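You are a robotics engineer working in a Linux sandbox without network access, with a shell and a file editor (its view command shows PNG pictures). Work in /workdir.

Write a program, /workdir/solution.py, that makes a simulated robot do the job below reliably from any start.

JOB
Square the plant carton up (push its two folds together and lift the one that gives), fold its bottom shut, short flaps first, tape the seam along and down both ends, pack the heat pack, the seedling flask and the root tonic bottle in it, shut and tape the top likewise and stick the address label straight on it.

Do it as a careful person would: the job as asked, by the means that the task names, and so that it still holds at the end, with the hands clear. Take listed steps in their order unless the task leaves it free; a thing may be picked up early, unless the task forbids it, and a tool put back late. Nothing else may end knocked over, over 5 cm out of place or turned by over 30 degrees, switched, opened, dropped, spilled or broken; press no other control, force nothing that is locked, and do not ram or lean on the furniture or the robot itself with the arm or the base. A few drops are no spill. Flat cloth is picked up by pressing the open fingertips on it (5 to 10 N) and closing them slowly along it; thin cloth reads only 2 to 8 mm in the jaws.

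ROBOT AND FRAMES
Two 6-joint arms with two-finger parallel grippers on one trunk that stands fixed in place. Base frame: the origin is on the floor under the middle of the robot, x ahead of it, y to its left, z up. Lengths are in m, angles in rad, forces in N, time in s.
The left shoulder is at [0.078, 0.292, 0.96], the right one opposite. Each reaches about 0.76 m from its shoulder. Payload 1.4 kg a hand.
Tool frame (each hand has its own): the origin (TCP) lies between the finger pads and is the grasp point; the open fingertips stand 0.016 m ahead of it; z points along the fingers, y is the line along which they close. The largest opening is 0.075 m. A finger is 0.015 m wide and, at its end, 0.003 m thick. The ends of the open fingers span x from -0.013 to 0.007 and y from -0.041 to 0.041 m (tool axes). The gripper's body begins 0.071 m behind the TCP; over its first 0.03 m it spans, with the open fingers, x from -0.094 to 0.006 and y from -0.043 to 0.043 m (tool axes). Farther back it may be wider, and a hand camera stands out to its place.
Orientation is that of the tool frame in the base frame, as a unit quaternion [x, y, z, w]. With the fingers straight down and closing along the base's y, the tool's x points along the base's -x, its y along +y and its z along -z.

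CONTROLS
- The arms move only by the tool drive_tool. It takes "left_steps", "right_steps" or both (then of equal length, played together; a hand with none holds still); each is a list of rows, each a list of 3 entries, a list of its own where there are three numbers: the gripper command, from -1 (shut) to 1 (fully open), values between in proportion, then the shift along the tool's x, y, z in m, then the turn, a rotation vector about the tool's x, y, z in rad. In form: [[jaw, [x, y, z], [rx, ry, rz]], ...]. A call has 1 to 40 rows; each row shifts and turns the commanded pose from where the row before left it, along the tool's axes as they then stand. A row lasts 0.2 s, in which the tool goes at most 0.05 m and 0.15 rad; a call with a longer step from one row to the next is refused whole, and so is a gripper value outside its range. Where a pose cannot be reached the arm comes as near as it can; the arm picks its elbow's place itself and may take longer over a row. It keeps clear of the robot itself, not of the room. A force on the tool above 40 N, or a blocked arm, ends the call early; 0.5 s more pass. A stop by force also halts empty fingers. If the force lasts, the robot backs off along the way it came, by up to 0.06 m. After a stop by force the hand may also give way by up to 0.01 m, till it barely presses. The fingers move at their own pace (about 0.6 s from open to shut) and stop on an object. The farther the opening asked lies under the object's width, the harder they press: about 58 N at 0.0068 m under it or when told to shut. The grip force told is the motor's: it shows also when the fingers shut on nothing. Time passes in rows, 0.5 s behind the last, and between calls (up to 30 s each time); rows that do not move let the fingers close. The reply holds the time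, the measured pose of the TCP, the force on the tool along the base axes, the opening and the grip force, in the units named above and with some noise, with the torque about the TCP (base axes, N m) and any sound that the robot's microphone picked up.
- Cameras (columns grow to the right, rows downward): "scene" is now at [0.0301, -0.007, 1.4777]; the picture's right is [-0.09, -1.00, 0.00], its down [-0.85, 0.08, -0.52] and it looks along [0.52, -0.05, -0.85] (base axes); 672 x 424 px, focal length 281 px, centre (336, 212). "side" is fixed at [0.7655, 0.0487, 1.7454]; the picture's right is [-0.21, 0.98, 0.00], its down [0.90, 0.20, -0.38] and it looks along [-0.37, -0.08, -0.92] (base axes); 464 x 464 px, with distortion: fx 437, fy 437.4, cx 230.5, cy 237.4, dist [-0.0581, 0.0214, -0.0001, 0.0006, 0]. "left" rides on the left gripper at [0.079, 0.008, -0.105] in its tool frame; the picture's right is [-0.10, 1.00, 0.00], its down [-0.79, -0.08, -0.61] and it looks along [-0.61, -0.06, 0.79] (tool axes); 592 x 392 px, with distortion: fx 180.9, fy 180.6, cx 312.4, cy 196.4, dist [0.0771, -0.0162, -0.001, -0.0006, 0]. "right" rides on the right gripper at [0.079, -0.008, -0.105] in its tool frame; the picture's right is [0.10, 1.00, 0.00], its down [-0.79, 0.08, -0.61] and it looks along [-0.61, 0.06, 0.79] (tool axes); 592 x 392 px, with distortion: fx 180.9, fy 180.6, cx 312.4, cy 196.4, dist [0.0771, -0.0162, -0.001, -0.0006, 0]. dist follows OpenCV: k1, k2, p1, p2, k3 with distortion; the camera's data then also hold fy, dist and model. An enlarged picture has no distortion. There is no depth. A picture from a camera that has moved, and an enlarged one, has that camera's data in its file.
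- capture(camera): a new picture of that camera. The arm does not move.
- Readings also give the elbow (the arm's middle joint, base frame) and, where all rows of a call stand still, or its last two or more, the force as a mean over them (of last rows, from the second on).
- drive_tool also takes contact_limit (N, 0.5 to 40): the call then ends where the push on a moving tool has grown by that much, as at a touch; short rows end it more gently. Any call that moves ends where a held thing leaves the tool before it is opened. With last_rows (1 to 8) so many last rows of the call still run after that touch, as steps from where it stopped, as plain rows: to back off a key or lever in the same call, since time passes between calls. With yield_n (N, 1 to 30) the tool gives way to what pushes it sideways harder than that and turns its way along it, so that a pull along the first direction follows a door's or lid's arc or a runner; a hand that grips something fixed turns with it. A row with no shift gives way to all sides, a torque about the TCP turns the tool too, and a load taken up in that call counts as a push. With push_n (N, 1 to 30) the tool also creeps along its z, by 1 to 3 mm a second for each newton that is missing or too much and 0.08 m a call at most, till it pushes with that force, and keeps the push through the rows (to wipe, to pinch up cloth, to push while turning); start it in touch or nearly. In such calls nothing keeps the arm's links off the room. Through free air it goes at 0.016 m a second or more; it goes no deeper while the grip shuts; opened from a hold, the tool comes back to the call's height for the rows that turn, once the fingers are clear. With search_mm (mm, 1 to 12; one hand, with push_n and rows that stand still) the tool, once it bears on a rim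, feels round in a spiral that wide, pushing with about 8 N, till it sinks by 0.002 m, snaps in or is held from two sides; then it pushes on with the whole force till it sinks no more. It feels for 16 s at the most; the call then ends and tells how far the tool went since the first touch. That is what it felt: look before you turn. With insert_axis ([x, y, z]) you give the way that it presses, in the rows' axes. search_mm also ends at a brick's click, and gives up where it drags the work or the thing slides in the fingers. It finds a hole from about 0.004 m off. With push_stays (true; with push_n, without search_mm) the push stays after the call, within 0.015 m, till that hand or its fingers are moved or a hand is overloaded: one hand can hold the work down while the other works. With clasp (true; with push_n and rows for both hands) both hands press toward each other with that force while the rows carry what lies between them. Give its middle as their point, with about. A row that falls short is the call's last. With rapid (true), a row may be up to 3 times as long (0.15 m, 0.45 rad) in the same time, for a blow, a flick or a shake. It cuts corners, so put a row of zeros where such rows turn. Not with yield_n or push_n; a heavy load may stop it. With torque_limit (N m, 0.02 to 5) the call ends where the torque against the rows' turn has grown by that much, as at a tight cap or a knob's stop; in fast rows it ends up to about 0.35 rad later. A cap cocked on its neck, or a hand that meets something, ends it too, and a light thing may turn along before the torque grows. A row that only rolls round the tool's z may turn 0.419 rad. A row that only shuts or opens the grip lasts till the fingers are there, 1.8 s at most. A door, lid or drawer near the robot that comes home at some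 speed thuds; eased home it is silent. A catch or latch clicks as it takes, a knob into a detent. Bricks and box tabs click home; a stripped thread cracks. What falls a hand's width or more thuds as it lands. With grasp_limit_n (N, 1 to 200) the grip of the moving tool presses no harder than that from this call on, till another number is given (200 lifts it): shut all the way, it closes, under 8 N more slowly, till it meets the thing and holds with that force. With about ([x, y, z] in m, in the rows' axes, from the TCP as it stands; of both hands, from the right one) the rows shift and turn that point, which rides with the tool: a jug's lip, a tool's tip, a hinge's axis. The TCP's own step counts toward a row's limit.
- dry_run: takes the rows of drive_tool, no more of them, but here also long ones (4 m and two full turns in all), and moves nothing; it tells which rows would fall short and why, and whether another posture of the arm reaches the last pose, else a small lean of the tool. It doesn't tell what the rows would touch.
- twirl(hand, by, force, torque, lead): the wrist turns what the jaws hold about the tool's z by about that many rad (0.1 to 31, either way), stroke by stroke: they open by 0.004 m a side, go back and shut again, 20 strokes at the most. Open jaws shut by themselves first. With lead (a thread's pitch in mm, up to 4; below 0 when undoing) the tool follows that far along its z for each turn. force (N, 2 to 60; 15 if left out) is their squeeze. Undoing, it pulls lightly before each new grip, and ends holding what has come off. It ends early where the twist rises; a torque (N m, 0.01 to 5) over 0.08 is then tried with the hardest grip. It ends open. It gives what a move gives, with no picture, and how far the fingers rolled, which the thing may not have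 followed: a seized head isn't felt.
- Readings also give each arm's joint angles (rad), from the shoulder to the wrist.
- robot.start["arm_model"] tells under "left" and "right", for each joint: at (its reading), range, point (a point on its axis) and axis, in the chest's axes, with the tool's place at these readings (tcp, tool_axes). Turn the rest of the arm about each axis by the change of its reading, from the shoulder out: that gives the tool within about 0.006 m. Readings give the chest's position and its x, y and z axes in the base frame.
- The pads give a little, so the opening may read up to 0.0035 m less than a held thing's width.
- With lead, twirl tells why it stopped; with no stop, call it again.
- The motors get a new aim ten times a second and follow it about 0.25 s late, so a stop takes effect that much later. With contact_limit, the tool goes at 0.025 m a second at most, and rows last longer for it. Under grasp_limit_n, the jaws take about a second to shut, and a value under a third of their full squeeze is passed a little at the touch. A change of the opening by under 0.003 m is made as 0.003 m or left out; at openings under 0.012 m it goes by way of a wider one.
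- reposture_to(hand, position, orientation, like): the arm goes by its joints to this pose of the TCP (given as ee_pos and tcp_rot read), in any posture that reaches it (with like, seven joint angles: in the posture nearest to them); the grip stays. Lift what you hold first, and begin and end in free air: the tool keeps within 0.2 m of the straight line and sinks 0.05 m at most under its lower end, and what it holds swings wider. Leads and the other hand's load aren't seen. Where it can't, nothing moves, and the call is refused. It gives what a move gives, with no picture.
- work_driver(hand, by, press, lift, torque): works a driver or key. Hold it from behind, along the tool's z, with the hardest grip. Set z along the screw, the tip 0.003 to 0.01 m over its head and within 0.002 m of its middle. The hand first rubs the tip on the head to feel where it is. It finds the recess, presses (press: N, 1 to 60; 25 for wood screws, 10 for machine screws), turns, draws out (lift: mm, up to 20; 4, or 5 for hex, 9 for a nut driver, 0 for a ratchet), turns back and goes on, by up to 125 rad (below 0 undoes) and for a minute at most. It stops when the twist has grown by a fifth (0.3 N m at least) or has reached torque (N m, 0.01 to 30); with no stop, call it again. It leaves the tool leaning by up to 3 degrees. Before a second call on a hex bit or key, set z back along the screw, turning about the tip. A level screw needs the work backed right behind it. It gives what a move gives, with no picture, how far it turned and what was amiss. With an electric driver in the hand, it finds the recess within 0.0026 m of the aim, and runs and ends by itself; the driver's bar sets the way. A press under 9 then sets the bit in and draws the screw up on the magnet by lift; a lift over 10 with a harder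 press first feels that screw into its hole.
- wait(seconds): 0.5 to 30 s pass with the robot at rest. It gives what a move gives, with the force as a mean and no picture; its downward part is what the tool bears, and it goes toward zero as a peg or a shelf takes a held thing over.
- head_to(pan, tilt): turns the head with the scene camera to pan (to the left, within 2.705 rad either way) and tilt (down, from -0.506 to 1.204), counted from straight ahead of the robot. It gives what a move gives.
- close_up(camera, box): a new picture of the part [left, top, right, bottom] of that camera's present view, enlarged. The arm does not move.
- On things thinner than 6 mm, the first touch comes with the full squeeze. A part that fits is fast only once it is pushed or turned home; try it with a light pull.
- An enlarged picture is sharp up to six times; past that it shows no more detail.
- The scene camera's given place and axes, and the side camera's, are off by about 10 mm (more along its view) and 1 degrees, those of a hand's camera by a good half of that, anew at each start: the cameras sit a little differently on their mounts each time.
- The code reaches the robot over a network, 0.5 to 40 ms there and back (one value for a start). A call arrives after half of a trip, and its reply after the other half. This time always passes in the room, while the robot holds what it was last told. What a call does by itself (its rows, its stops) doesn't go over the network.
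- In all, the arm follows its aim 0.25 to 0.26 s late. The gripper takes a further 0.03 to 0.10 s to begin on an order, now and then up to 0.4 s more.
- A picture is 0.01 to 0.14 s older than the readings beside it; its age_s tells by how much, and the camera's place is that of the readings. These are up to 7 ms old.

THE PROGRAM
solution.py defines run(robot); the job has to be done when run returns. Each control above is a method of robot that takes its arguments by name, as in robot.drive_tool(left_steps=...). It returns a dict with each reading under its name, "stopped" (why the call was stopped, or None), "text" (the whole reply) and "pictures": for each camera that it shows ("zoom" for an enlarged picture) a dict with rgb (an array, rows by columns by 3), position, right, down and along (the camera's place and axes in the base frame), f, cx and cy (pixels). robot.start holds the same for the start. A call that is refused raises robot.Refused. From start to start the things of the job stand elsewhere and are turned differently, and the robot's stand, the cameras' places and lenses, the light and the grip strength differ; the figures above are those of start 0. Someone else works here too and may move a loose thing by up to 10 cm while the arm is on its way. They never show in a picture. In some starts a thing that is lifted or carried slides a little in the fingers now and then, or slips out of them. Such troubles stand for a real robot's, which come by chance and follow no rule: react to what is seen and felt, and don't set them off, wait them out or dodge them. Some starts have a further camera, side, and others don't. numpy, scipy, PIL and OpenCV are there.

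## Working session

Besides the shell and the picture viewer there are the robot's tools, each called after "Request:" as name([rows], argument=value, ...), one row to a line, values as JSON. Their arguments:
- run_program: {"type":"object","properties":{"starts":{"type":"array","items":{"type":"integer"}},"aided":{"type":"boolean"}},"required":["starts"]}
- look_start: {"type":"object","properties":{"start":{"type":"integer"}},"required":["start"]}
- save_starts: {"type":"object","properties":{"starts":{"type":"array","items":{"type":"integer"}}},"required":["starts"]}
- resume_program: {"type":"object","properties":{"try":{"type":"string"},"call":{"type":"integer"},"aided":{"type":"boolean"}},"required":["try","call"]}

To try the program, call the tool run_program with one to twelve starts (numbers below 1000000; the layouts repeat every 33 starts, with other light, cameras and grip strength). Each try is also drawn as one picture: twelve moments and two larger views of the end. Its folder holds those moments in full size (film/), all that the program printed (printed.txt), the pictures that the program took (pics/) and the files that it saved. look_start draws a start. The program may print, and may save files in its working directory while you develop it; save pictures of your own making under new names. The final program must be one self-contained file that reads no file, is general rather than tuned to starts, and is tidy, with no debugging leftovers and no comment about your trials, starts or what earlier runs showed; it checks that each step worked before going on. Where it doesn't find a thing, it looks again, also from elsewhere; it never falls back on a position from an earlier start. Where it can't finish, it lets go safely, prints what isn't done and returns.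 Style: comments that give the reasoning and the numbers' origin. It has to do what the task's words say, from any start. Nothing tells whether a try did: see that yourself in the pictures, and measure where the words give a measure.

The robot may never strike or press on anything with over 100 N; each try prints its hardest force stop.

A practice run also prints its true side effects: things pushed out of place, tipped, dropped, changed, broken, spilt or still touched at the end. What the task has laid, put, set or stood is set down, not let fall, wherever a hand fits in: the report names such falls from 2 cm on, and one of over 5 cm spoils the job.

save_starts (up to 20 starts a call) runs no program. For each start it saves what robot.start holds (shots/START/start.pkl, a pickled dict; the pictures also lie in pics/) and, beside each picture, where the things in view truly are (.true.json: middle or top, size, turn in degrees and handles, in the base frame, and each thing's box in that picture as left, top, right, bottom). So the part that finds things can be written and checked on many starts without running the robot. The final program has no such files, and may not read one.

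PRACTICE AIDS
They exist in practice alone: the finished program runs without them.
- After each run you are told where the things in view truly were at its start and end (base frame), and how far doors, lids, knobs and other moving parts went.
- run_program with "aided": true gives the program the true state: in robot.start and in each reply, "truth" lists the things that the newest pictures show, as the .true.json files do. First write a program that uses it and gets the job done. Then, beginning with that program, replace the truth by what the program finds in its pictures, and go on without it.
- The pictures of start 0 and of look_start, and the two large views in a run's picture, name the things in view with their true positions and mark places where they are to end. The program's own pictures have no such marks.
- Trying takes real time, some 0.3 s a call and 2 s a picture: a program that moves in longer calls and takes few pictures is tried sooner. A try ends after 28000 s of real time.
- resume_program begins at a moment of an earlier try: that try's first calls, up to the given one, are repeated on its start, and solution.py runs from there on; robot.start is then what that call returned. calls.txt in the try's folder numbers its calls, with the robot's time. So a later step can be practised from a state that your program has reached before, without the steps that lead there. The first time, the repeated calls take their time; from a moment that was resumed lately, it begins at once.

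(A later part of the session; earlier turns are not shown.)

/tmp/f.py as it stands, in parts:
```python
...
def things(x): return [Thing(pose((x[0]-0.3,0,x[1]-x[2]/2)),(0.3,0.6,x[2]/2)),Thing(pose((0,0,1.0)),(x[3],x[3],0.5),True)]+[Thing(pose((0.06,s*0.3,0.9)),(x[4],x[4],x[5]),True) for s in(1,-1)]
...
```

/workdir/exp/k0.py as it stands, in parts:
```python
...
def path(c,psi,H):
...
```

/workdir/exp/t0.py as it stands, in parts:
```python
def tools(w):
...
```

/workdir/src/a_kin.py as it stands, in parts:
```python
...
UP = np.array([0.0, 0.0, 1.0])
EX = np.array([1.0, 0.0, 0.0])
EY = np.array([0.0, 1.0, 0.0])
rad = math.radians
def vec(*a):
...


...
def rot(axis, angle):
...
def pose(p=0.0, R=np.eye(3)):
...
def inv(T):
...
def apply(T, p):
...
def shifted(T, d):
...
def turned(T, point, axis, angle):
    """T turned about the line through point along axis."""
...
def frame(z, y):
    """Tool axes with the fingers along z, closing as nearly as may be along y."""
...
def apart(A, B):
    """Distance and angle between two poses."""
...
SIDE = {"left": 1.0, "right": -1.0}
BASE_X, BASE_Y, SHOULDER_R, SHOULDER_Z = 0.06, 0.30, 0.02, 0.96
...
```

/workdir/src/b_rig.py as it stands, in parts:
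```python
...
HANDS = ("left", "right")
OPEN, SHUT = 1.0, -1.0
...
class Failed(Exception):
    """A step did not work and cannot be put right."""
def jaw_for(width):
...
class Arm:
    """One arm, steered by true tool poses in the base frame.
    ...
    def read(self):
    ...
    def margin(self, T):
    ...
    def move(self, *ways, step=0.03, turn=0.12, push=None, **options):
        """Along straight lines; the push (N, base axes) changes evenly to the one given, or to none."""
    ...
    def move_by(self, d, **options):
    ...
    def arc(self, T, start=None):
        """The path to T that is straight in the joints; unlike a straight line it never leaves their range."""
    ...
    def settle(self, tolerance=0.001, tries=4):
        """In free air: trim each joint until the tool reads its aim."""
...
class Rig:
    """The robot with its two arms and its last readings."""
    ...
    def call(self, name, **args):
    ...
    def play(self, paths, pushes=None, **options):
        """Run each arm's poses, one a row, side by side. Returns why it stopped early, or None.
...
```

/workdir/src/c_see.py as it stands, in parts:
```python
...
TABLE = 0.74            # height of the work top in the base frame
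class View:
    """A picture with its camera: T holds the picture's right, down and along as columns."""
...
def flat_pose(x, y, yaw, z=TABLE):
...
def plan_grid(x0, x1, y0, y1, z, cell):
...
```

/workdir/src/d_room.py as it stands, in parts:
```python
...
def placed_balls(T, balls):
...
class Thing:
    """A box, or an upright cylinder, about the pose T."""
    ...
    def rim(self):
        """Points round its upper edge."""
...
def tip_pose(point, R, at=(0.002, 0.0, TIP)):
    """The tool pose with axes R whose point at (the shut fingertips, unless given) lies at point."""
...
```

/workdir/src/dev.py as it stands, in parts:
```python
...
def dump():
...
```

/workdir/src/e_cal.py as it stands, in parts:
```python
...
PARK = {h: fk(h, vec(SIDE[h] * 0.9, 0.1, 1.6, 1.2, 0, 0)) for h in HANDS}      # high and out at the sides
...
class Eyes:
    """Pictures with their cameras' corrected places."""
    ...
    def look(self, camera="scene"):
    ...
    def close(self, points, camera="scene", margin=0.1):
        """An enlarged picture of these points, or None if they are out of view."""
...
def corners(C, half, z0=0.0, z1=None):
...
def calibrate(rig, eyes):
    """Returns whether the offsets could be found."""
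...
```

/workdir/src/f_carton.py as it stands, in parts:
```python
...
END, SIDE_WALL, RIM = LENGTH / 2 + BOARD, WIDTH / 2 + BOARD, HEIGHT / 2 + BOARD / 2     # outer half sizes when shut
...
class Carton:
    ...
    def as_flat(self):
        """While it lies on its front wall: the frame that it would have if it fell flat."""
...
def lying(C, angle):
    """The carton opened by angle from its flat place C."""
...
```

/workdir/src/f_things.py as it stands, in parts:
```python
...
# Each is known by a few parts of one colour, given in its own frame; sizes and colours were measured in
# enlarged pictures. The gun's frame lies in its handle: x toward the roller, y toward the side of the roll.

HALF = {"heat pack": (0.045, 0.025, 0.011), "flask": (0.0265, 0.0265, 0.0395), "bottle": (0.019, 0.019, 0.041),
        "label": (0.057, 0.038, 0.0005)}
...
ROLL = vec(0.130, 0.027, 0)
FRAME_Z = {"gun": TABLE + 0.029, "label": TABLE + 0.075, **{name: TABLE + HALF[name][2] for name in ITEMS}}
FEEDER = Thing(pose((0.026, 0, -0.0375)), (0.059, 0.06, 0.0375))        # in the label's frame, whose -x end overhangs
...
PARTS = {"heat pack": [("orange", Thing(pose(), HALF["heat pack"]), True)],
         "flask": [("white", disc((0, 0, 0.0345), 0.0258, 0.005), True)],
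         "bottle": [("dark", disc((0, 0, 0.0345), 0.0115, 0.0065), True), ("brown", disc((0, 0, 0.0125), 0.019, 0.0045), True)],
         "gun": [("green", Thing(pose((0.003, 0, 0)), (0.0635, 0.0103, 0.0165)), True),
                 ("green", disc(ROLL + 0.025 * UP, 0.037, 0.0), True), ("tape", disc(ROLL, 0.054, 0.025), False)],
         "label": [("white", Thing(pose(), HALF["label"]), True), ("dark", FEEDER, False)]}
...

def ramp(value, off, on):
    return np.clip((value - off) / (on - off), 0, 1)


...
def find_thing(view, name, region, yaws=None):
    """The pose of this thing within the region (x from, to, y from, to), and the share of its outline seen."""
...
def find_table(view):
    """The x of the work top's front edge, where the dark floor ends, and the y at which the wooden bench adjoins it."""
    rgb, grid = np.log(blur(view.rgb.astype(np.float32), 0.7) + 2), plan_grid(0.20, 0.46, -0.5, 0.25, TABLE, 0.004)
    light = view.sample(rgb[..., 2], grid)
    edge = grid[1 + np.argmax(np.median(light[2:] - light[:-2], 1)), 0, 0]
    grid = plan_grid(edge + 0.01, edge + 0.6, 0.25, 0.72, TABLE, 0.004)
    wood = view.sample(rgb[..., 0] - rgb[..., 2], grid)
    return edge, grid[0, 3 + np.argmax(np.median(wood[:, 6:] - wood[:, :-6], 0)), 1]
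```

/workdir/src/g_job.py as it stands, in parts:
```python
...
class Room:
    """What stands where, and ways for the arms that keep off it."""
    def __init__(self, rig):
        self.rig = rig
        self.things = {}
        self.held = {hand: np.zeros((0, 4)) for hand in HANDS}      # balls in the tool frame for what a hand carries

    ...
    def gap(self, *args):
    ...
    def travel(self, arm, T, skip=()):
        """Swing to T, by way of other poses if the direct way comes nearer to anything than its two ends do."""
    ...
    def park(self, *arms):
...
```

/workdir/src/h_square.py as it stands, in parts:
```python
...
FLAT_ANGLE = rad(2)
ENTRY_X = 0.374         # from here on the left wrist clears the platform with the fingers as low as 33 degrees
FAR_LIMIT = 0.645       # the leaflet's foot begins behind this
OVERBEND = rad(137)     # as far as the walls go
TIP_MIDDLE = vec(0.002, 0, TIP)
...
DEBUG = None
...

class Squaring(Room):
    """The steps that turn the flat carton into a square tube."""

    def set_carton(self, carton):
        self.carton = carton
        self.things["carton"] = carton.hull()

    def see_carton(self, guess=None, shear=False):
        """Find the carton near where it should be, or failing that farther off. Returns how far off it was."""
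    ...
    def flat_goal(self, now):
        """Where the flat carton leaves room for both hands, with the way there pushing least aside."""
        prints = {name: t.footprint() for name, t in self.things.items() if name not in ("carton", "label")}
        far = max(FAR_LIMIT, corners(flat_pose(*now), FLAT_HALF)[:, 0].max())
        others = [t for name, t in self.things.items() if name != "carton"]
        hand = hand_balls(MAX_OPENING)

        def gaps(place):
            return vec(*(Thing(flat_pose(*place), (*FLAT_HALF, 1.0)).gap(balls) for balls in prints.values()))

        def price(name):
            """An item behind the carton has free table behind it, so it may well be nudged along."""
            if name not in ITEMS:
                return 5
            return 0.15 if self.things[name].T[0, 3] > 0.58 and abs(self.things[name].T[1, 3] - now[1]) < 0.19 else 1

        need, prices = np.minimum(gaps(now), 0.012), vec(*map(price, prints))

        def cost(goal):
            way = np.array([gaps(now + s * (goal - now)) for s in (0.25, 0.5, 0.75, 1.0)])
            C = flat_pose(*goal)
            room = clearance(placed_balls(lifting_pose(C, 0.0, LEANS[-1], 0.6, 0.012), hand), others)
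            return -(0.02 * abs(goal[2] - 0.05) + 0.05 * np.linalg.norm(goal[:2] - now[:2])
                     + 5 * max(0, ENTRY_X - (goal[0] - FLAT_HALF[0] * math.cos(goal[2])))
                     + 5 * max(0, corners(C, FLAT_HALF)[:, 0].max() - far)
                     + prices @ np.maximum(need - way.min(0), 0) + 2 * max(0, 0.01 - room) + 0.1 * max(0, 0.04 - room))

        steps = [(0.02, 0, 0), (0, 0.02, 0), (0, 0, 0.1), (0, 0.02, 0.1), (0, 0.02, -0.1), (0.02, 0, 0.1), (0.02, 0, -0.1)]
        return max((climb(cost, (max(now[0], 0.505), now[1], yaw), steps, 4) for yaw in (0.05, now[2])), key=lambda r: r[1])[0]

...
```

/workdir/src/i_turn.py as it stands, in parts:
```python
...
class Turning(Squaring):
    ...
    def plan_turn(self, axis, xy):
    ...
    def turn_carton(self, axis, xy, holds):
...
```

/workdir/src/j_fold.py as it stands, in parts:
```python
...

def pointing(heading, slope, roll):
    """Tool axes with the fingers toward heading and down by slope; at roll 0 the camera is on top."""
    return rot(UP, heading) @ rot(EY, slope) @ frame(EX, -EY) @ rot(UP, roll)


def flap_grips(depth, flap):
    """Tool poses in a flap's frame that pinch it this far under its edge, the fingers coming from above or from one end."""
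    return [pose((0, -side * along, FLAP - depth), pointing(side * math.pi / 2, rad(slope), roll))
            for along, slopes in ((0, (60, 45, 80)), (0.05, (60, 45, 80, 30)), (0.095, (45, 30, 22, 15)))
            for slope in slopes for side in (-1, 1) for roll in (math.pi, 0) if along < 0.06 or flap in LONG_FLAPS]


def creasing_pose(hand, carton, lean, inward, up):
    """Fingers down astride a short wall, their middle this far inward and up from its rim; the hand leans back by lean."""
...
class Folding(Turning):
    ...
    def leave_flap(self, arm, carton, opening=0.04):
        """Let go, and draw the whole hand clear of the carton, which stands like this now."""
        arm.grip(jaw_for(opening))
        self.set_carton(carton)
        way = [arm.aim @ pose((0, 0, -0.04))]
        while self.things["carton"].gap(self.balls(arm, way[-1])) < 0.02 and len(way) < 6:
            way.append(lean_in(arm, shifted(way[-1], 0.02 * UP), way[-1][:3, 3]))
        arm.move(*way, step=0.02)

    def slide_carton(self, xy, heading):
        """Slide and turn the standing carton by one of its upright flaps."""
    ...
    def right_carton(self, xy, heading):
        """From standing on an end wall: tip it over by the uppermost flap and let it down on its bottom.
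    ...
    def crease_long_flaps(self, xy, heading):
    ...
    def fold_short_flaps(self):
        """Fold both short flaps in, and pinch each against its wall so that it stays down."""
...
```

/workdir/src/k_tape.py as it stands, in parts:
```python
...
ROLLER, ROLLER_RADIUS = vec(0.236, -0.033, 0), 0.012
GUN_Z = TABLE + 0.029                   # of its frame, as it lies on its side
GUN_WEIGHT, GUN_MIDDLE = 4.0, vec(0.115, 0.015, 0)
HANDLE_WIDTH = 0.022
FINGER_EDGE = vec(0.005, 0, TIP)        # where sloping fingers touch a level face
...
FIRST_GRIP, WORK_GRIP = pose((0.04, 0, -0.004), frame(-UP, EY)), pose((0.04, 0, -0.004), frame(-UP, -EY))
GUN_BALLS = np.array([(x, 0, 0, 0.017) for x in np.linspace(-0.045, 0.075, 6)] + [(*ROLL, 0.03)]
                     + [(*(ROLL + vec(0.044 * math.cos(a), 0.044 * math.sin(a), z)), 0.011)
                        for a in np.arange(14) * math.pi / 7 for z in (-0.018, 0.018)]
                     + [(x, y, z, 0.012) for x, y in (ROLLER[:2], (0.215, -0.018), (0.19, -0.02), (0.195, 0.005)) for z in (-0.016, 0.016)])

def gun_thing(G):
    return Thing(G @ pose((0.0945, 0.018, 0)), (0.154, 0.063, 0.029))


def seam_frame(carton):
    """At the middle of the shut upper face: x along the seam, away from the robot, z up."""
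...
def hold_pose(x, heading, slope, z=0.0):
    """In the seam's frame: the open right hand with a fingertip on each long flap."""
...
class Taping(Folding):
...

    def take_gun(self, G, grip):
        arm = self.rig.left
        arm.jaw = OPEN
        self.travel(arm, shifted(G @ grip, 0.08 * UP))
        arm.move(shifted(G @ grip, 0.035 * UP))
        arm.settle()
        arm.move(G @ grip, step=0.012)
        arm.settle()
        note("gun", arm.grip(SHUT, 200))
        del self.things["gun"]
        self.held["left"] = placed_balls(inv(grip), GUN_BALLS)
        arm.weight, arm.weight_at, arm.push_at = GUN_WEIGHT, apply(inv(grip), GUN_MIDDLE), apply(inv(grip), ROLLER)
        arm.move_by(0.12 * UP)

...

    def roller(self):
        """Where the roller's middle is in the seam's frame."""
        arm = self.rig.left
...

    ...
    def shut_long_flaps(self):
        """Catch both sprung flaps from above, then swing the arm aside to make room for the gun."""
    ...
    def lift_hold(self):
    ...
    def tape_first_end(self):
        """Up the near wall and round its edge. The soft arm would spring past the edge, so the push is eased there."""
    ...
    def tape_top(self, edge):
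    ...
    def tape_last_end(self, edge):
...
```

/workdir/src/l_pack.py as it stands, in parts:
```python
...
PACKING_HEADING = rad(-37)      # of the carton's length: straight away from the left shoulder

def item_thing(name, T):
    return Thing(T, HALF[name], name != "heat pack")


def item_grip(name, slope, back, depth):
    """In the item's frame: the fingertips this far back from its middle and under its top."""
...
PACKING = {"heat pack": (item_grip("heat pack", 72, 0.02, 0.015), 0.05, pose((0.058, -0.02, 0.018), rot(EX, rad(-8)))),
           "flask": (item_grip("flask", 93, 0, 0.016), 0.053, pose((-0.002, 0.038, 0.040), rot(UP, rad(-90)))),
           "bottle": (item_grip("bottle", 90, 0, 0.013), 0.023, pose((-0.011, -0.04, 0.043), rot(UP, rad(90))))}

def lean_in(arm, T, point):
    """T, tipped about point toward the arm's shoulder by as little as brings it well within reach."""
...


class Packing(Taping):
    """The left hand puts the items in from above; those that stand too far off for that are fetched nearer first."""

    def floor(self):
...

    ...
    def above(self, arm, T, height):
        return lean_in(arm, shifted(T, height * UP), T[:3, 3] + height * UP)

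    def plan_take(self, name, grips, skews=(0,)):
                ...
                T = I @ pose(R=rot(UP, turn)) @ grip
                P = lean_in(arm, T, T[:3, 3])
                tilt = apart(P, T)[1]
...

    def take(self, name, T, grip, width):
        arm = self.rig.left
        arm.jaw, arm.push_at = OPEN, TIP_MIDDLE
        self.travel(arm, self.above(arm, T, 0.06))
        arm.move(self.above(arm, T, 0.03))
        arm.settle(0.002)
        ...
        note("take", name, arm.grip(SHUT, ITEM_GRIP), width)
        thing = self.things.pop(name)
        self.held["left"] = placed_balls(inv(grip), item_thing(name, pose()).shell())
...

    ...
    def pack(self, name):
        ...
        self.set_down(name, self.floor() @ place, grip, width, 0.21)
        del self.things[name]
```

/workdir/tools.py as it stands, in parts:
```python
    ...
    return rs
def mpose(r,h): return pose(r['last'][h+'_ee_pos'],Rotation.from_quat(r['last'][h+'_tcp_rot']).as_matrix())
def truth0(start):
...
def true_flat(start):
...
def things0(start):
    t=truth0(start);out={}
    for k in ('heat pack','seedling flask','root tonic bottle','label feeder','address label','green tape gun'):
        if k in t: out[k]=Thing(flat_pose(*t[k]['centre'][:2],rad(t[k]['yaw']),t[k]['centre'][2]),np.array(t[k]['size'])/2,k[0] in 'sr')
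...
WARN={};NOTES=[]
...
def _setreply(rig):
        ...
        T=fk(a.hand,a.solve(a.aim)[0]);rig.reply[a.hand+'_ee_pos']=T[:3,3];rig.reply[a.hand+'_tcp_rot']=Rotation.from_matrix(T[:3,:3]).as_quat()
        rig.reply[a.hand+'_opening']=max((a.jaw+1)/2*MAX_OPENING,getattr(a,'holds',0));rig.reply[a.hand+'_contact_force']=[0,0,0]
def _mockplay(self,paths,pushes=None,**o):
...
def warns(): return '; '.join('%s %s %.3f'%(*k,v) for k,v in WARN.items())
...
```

```bash
cd /workdir; cp -r src src_old8; python3 - <<'EOF'
import re
def sub(f,a,b,cnt=1):
    s=open(f).read();assert a in s,(f,a);open(f,'w').write(s.replace(a,b,cnt))
sub('src/f_things.py','plan_grid(edge + 0.01, edge + 0.6,','plan_grid(edge - 0.08, edge + 0.6,')
sub('src/f_things.py','''def ramp(''','''def shape_of(name, T):
    """A box or cylinder round the whole thing."""
    if name == "gun":
        return Thing(T @ pose((0.0945, 0.018, 0)), (0.154, 0.063, 0.029))
    return Thing(T, HALF[name], name in ("flask", "bottle"))


def ramp(''')
sub('src/k_tape.py','''def gun_thing(G):
    return Thing(G @ pose((0.0945, 0.018, 0)), (0.154, 0.063, 0.029))


''','')
sub('src/l_pack.py','''def item_thing(name, T):
    return Thing(T, HALF[name], name != "heat pack")


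''','')
s=open('src/l_pack.py').read().replace('item_thing','shape_of');open('src/l_pack.py','w').write(s)
open('src/g_look.py','w').write('''

# ------------------------------------------------------- keeping track of things

SEEN = 0.6              # the share of a thing's outline that must show
STRAY = 0.12            # a loose thing may have been moved by 0.1 m


class Looking(Room):
    """Where the loose things are. They are looked for again before each step, and from the hand before each grip."""

    def put(self, name, T):
        self.places[name], self.things[name] = T, shape_of(name, T)
        if name == "label":
            self.things["feeder"] = Thing(T @ FEEDER.T, FEEDER.half)

    def lifted(self, name):
        del self.places[name], self.things[name]

    def set_table(self, edge, bench):
        """The leaflet's foot stands 0.42 m behind the table's edge, and it leans back by 36 degrees."""
        self.table_edge, self.bench_edge = edge, bench
        self.things["leaflet"] = Thing(pose((edge + 0.415, bench - 0.46, TABLE), rot(EY, rad(36))) @ pose((0.002, 0, 0.165)),
                                       (0.002, 0.26, 0.165))

    def see_thing(self, name, camera="scene"):
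        """Look for it near where it was. Returns how far it has moved, or None if it is not to be seen."""
        old = self.places[name]
        if camera == "scene":
            view = self.eyes.close(np.vstack([corners(pose(old[:3, 3]), (STRAY, STRAY)), self.things[name].rim()[:, :3]]))
        else:
            view = self.eyes.look(camera)
        T, share = find_thing(view, name, np.repeat(old[:2, 3], 2) + STRAY * vec(-1, 1, -1, 1))
        note("see", name, camera, T[:2, 3], math.degrees(math.atan2(T[1, 0], T[0, 0])), "share %.2f moved %.4f" % (share, apart(old, T)[0]))
        if share < SEEN:
            return None
        if name == "heat pack" and T[:3, 0] @ old[:3, 0] < 0:
            T = T @ pose(R=rot(UP, math.pi))
        self.put(name, T)
        return apart(old, T)[0]

    def search(self, name):
        """Look for it all over the table: from the head, and failing that from each hand."""
        x0, x1, finds = self.table_edge - 0.15 * (name == "gun"), self.table_edge + 0.44, []
        for y in (-0.25, 0.1, 0.45):
            view = self.eyes.close(corners(flat_pose((x0 + x1) / 2, y, 0), ((x1 - x0) / 2 + 0.03, 0.26), 0.0, 0.08), margin=0)
            finds.append(find_thing(view, name, (x0, x1, y - 0.21, y + 0.21)))
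        for arm, y in ((self.rig.left, 0.35), (self.rig.left, 0.1), (self.rig.right, -0.2)):
            if max(share for _, share in finds) > SEEN + 0.1:
                break
            self.travel(arm, pose((0.48, y, 1.08), pointing(0, rad(55), math.pi)))
            finds.append(find_thing(self.eyes.look(arm.hand), name, (x0, x1, y - 0.25, y + 0.25)))
            self.park(arm)
        T, share = max(finds, key=lambda find: find[1])
        if share < SEEN:
            raise Failed("the %s is not to be seen" % name)
        self.put(name, T)
        self.see_thing(name)

    def survey(self):
        """A thing that does not show now is hidden, and is taken to be where it was last seen."""
        for name in list(self.places):
            self.see_thing(name)

    def reach_for(self, name, arm, plan):
        """Bring the hand near the thing and look from there. plan() gives the pose to look from and the pose to grip in.

        Returns the latter, corrected by what the hand saw.
        """
        for _ in range(5):
            near, T = plan()
            before = self.places[name]
            self.travel(arm, near)
            arm.settle(0.003, 2)
            if self.see_thing(name, arm.hand) is None:
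                self.park(arm)
                if self.see_thing(name) is None:
                    self.search(name)
                continue
            if self.things[name].is_round:
                self.put(name, pose(self.places[name][:3, 3], before[:3, :3]))
            d, a = apart(before, self.places[name])
            if d < 0.012 and a < rad(8):
                return self.places[name] @ inv(before) @ T
        raise Failed("the %s is not to be seen from the hand" % name)
''')
sub('src/g_job.py','''        self.things = {}
''','''        self.things, self.places = {}, {}       # the shapes to keep off, and the loose things' own frames
''')
sub('src/h_square.py','class Squaring(Room)','class Squaring(Looking)')
sub('src/h_square.py','''FAR_LIMIT = 0.645       # the leaflet's foot begins behind this
''','')
sub('src/h_square.py','max(FAR_LIMIT,','max(self.table_edge + 0.395,')
sub('src/h_square.py','not in ("carton", "label")}','not in ("carton", "label", "leaflet")}')
s=open('src/k_tape.py').read()
a=s.index('    def take_gun');b=s.index('    def roller')
s=s[:a]+'''    def take_gun(self, grip):
        """Returns where it lay."""
        arm = self.rig.left
        arm.jaw = OPEN
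        T = self.reach_for("gun", arm, lambda: (lean_in(arm, shifted(self.places["gun"] @ grip, 0.08 * UP)), self.places["gun"] @ grip))
        arm.move(shifted(T, 0.035 * UP))
        arm.settle()
        arm.move(T, step=0.012)
        arm.settle()
        note("gun", arm.grip(SHUT, 200))
        self.lifted("gun")
        self.held["left"] = placed_balls(inv(grip), GUN_BALLS)
        arm.weight, arm.weight_at, arm.push_at = GUN_WEIGHT, apply(inv(grip), GUN_MIDDLE), apply(inv(grip), ROLLER)
        arm.move_by(0.04 * UP)
        arm.move(lean_in(arm, shifted(T, 0.12 * UP)))
        return T @ inv(grip)

    def lay_gun(self, G, grip):
        arm = self.rig.left
        self.travel(arm, lean_in(arm, shifted(G @ grip, 0.12 * UP)))
        arm.move(shifted(G @ grip, 0.04 * UP), shifted(G @ grip, 0.02 * UP))
        arm.settle(0.002)
        arm.move(G @ grip, step=0.005)
        arm.weight = 0.0
        arm.move(arm.aim)
        arm.grip(OPEN)
        self.held["left"] = np.zeros((0, 4))
        arm.move(shifted(G @ grip, 0.035 * UP), lean_in(arm, shifted(G @ grip, 0.08 * UP)))
        self.put("gun", G)

    def crosswise(self):
        """A place for the gun on the bench, square to the arm."""
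        roll = vec(self.table_edge + 0.005, max(0.54, self.bench_edge + 0.085), FRAME_Z["gun"])
        R = rot(UP, math.atan2(roll[1] + 0.09 - BASE_Y, roll[0] - 0.09 - BASE_X) - rad(95))
        return pose(roll - R @ ROLL, R)

'''+s[b:]
s+='''
    def tape_seam(self):
        self.seam = seam_frame(self.carton)
        self.shut_long_flaps()
        edge = self.tape_first_end()
        self.tape_top(edge)
        self.tape_last_end(edge + 2 * END)
        self.lift_hold()
        self.park(self.rig.right)
'''
s=s.replace('GUN_Z = TABLE + 0.029                   # of its frame, as it lies on its side\n','')
open('src/k_tape.py','w').write(s)
s=open('src/l_pack.py').read()
a=s.index('def lean_in');b=s.index('class Packing')
s=s[:a]+s[b:]
s=s.replace('''    def take(self, name, T, grip, width):
        arm = self.rig.left
        arm.jaw, arm.push_at = OPEN, TIP_MIDDLE
        self.travel(arm, self.above(arm, T, 0.06))
''','''    def take(self, name, T, grip, width):
        arm, held = self.rig.left, inv(self.places[name]) @ T
        arm.jaw, arm.push_at = OPEN, TIP_MIDDLE
        T = self.reach_for(name, arm, lambda: (self.above(arm, self.places[name] @ held, 0.08), self.places[name] @ held))
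''').replace('thing = self.things.pop(name)','self.lifted(name)').replace('''self.things[name] = shape_of(name, pose(I[:3, 3], rot(UP, math.atan2(I[1, 0], I[0, 0]))))''','''self.put(name, flat_pose(*I[:2, 3], math.atan2(I[1, 0], I[0, 0]), FRAME_Z[name]))''').replace('''        del self.things[name]
''','''        self.lifted(name)
''').replace('lean_in(arm, shifted(T, height * UP), T[:3, 3] + height * UP)','lean_in(arm, shifted(T, height * UP))').replace('lean_in(arm, T, T[:3, 3])','lean_in(arm, T)')
open('src/l_pack.py','w').write(s)
sub('src/j_fold.py','lean_in(arm, shifted(way[-1], 0.02 * UP), way[-1][:3, 3])','lean_in(arm, shifted(way[-1], 0.02 * UP))')
sub('src/j_fold.py','''def pointing(heading, slope, roll):
    """Tool axes with the fingers toward heading and down by slope; at roll 0 the camera is on top."""
    return rot(UP, heading) @ rot(EY, slope) @ frame(EX, -EY) @ rot(UP, roll)


''','')
open('src/d_room.py','a').write('''
def pointing(heading, slope, roll):
    """Tool axes with the fingers toward heading and down by slope; at roll 0 the camera is on top."""
    return rot(UP, heading) @ rot(EY, slope) @ frame(EX, -EY) @ rot(UP, roll)


def lean_in(arm, T, point=None):
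    """T, tipped about point, or its own origin, toward the arm's shoulder by as little as brings it well within reach."""
    point = T[:3, 3] if point is None else point
    axis = np.cross(point - (BASE_X, SIDE[arm.hand] * BASE_Y, 0), UP)
    tipped = (turned(T, point, axis, a) for a in np.radians(np.arange(0, 42, 2)))
    return next((P for P in tipped if arm.margin(P) > 0.1), T)
''')
open('src/m_label.py','w').write('''

# ------------------------------------------------------------------ the label
# It overhangs its feeder by 0.024 m, sticks at a touch, and bends across its length in thirds. The leaflet shows
# it at mid-length of one long flap, which it all but fills.

LABEL_BEND, LABEL_HELD = 0.038, 0.013       # from its free end to the first bend, and to the fingertips
LABEL_PLACE = pose((0, 0.036, 0))           # in the seam's frame


def label_grip(slope, skew, roll):
    """In the label's frame: the tool that holds its end bent up by slope, the fingers askew by skew."""
    bend = pose((LABEL_BEND - HALF["label"][0], 0, 0), rot(EY, slope))
    return bend @ tip_pose(vec(LABEL_HELD - LABEL_BEND, 0, 0), pointing(skew, 0, roll), TIP_MIDDLE)


def laying_way(skew, roll):
    """In the label's final frame: its far end touches first, and the hand tips up as it sinks, to keep off the carton."""
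    steep = math.asin(0.47 / math.cos(skew))
    return [tip_pose(vec(-0.04 - 0.004 * s, 0, z), rot(EY, rad(10) + s * (steep - rad(10))) @ pointing(skew, 0, roll), TIP_MIDDLE)
            for s, z in ((0, 0.06), (0, 0.04), (0.35, 0.025), (0.75, 0.014), (1, 0.011))]


class Labelling(Packing):
    """The right hand takes the label by its free end, lays it on, and presses it down."""

    def label_way(self, slope, skew, roll):
        """To look from, to come in level with the jaws round the label's end, and to hold it."""
        L, grip = self.places["label"], label_grip(slope, skew, roll)
        level = tip_pose(vec(LABEL_HELD - 0.003 - HALF["label"][0], 0, 0.002), grip[:3, :3], TIP_MIDDLE)
        return [L @ T for T in (shifted(level, (-0.03, 0, 0.025)), shifted(level, (-0.03, 0, 0)), level, grip)]

    def plan_label(self, goal):
        arm, best = self.rig.right, (-1.0, None)
        for hold in [np.radians((slope, skew, roll)) for skew in (0, 15, -15, 30, -30) for slope in (25, 35, 15, 45, 5, 55) for roll in (90, -90)]:
            room = min(*(self.gap(arm, T, ("arm", "label"), 0.03) for T in self.label_way(*hold)),
                       *(self.gap(arm, goal @ T, ("arm", "label", "carton"), 0.0) for T in laying_way(*hold[1:])))
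            best = max(best, (min(room, 0.008), hold), key=lambda b: b[0])
            if room >= 0.008:
                break
        note("label plan", best[0], np.degrees(best[1]))
        return best[1]

    def stick_label(self):
        arm, goal = self.rig.right, seam_frame(self.carton) @ LABEL_PLACE
        arm.jaw, arm.push_at = jaw_for(0.03), TIP_MIDDLE
        self.reach_for("label", arm, lambda: self.label_way(*self.plan_label(goal))[::3])
        hold = self.plan_label(goal)
        way, back = self.label_way(*hold), -self.places["label"][:3, 0]
        self.travel(arm, way[0])
        arm.move(way[1])
        arm.settle()
        self.lifted("label")
        arm.move(way[2], step=0.008)
        arm.jaw = jaw_for(0.012)
        arm.move(way[3], step=0.005)
        arm.grip(SHUT, 10)
        arm.move(shifted(way[3], 0.01 * UP + 0.015 * back), shifted(way[3], 0.1 * UP + 0.04 * back), step=0.008)
        self.held["right"] = placed_balls(inv(label_grip(*hold) @ pose()), np.array([(x, y, -0.3 * (x + 0.02), 0.01) for x in (0, 0.055) for y in (-0.03, 0.03)]))
        way = [goal @ T for T in laying_way(*hold[1:])]
        self.travel(arm, shifted(way[0], 0.03 * UP))
        arm.move(way[0])
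        arm.settle()
        if DEBUG: DEBUG("hover")
        arm.move(*way[1:], step=0.005)
        arm.grip(jaw_for(0.008))
        self.held["right"] = np.zeros((0, 4))
        back = -goal[:3, 0]
        arm.move(shifted(way[-1], 0.03 * back), step=0.005)
        arm.move_by(0.03 * back + 0.04 * UP)

    def press_label(self):
        """Dab it down all over; a stroke would drag the light carton along."""
        arm, goal = self.rig.right, seam_frame(self.carton) @ LABEL_PLACE
        for opening in (0.0, 0.046):
            arm.jaw, arm.push_at = jaw_for(opening), FINGER_EDGE
            spots = [goal @ hold_pose(x, 0, 55) for x in np.linspace(0.048, -0.048, 6)]
            self.travel(arm, shifted(spots[0], 0.025 * UP))
            self.rig.play({arm: [shifted(T, z * UP) for T in spots for z in (0.015, 0.004, 0, 0, 0, 0.004, 0.015)]},
                          {arm: [-force * UP for _ in spots for force in (0, 0, 4, 7, 7, 2, 0)]})
        arm.move_by(0.03 * UP)
''')
open('src/x_job.py','w').write('''

# ------------------------------------------------------------- the whole job

class Job(Labelling):
    def __init__(self, robot):
        self.rig = Rig(robot)
        self.eyes = Eyes(self.rig)
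        Room.__init__(self, self.rig)

    def prepare(self):
        rig = self.rig
        rig.call("head_to", pan=0.1, tilt=1.0)
        rig.play({arm: arm.arc(PARK[arm.hand]) for arm in rig.arms})
        if not any(calibrate(rig, self.eyes) for _ in range(3)):
            raise Failed("the cameras cannot be matched to the flat carton")
        self.set_carton(lying(flat_pose(*see_flat(self.eyes)[0]), FLAT_ANGLE))
        self.set_table(*find_table(self.eyes.look()))
        for name in PARTS:
            self.search(name)

    def look_round(self):
        self.park()
        self.see_carton()
        self.survey()

    def turn_bottom_up(self):
        xy = self.spot + (0.02, -0.01)
        room, holds = self.plan_turn(0, xy)
        self.turn_carton(0, xy, holds)

    def shut_flaps(self):
        self.fold_short_flaps()
        self.look_round()
        self.crease_long_flaps(self.spot, rad(30))

    def tape_bottom(self):
        self.gun_home = self.take_gun(FIRST_GRIP)
        self.lay_gun(self.crosswise(), FIRST_GRIP)
        self.tape()

    def tape(self):
        self.take_gun(WORK_GRIP)
        self.tape_seam()
        self.lay_gun(self.crosswise(), WORK_GRIP)

    def turn_on_end(self):
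        xy = self.spot + (0.04, -0.01)
        room, holds = self.plan_turn(1, xy)
        self.turn_carton(1, xy, holds)

    def turn_upright(self):
        self.right_carton(self.spot, PACKING_HEADING)

    def pack_all(self):
        for name in PACKING:
            self.pack(name)

    def slide_back(self):
        self.slide_carton(self.spot + (0.02, -0.01), math.pi / 2)

    def return_gun(self):
        self.take_gun(FIRST_GRIP)
        self.lay_gun(self.gun_home, FIRST_GRIP)

    def label(self):
        self.stick_label()
        self.press_label()

    spot = vec(0.46, 0.01)
    STEPS = "square_up turn_bottom_up shut_flaps tape_bottom turn_on_end turn_upright pack_all slide_back shut_flaps tape return_gun label".split()
''')
EOF
cat >> tools.py <<'EOF'
def layout(start):
    f='/workdir/layouts.pkl';L=pickle.load(open(f,'rb')) if os.path.exists(f) else {}
    if start not in L:
        t=truth0(start);P={}
        for k,n in {'flask':'seedling flask','bottle':'root tonic bottle','heat pack':'heat pack','gun':'green tape gun','label':'address label'}.items():
            if n in t: o=t[n];P[k]=flat_pose(*(o['handles'][0] if k=='gun' else o['centre'])[:2],rad(o['yaw']+90*(k=='label')),FRAME_Z[k])
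        if start==4: P['gun']=flat_pose(0.529,0.354,0,FRAME_Z['gun'])
        if start==32: P['gun']=flat_pose(0.503,0.422,0,FRAME_Z['gun'])
        e=round(find_table(View(pickle.load(open(f'/workdir/shots/{start}/start.pkl','rb'))['pictures']['scene']))[0]/0.05)*0.05
        L[start]=(P,e,round((P['gun'][1,3]+0.078-0.426)/0.05)*0.05+0.426,true_flat(start));pickle.dump(L,open(f,'wb'))
    return L[start]
def mock(start=None,w=None):
    Rig.play=_mockplay;Rig.call=lambda *a,**k:None
    if w is None:
        w=Job.__new__(Job);rig=Rig.__new__(Rig);rig.reply={}
        for h in HANDS: rig.reply.update({h+'_ee_pos':PARK[h][:3,3],h+'_tcp_rot':Rotation.from_matrix(PARK[h][:3,:3]).as_quat(),h+'_opening':0.075})
        rig.left,rig.right=rig.arms=[Arm(rig,h) for h in HANDS];w.rig=rig;w.eyes=None;Room.__init__(w,rig)
        P,e,b,flat=layout(start);w.set_table(e,b)
        for k,T in P.items(): w.put(k,T)
        w.set_carton(lying(flat_pose(*flat),FLAT_ANGLE))
    w.rig.job=w;w.rig.rows=0
    exec(open('/workdir/mockparts.py').read(),globals())
    globals()['_MW']=w;NOTES.clear();WARN.clear();return w
EOF
cat > mockparts.py <<'EOF'
def _see(self,guess=None,shear=False):
    if guess is not None: self.set_carton(guess)
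    return 0.0
Job.see_carton=_see
Job.see_thing=lambda self,*a:0.0
def see_flat(eyes):
    C=_MW.carton.as_flat();return vec(C[0,3],C[1,3],math.atan2(C[1,0],C[0,0])),None
def note(*a): NOTES.append(' '.join(str(np.round(x,3)) if isinstance(x,(float,np.ndarray)) else str(x) for x in a))
EOF
cat > mj <<'EOF'
#!/usr/bin/env python3
"""./mj [-v] starts... : the whole job on the mock"""
import sys,time
exec(open('/workdir/tools.py').read())
V='-v' in sys.argv
def one(s):
    w=mock(s);t0=time.time();out=[]
    for n,step in enumerate(Job.STEPS):
        WARN.clear();NOTES.clear();err=''
        try: getattr(w,step)();w.look_round()
        except Failed as e: err=' FAILED '+str(e)+' @'+'>'.join(f.name for f in traceback.extract_tb(e.__traceback__)[1:])
        except Exception as e: err=' EXC '+traceback.format_exc()[-300:]
        if WARN or err or V: out.append('   %s: %s%s'%(step,warns(),err)+(''.join('\n        '+x for x in NOTES if not x.startswith('steer')) if V else ''))
        if err: break
    return '%d (%.0fs, %d rows)\n'%(s,time.time()-t0,w.rig.rows)+'\n'.join(out)
if __name__=='__main__':
    from multiprocessing import Pool
    S=[int(a) for a in sys.argv[1:] if a!='-v'] or range(33)
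    for s in S: layout(s)
    with Pool(2) as p:
        for r in p.imap(one,S): print(r,flush=True)
EOF
chmod +x mj; export OMP_NUM_THREADS=1; ./mj -v 17
```

```text
17 (6s, 1006 rows)
   square_up: pin_lower_layer:161 told arms 0.017; pin_lower_layer:161 right told far -0.156; pin_lower_layer:162 told arms 0.003; pin_lower_layer:164 told arms 0.001; pin_lower_layer:167 told arms 0.001; pin_lower_layer:169 told arms -0.006; pin_lower_layer:170 told arms 0.001; pin_lower_layer:173 told arms 0.010
        flat [ 0.473 -0.025  0.07 ] [ 0.515 -0.02   0.05 ]
        flat [ 0.515 -0.02   0.05 ] [ 0.515 -0.02   0.05 ]
        entered [-0.11   0.     0.009] slid [0. 0. 0.]
        pinned [-0.113 -0.     0.003]
        push 0.03 0 0.02
        overbend 131.0 0 0 0.003
   turn_bottom_up: go:81 left flask -0.007; go:81 left margin 0.027
        carry 16 36 -0.004
        carry 1 1 0.0
        carry 30 11 -0.004
   shut_flaps:  EXC ~~~~~~~~~~~^^^^^^^^^^^^^
  File "/workdir/src/j_fold.py", line 68, in pinch_flap
    note("pinch", arm.grip(jaw_for(0.0015), 10), self.rig.reply[arm.hand + "_gripper_force"])
                                                 ~~~~~~~~~~~~~~^^^^^^^^^^^^^^^^^^^^^^^^^^^^^
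KeyError: 'right_gripper_force'

        pinch 2 left 39 0.012
        pinch 2 right 37 0.019
        crease (array([0.48, 0.  ]), 1.5707963267948966) 0.019
```

```bash
cd /workdir && ls && wc -l src/*
```

```text
__pycache__
exp
last
layouts.pkl
lg
mj
mk
mockparts.py
mockrun
mont
pics
runs
shots
solution.py
src
src_old8
start0
tools.py
   142 src/a_kin.py
   193 src/b_rig.py
   208 src/c_see.py
   105 src/d_room.py
   104 src/dev.py
   173 src/e_cal.py
   157 src/f_carton.py
   129 src/f_things.py
   120 src/g_job.py
    85 src/g_look.py
   278 src/h_square.py
   100 src/i_turn.py
   166 src/j_fold.py
   177 src/k_tape.py
   115 src/l_pack.py
    81 src/m_label.py
    71 src/x_job.py
  2404 total
```

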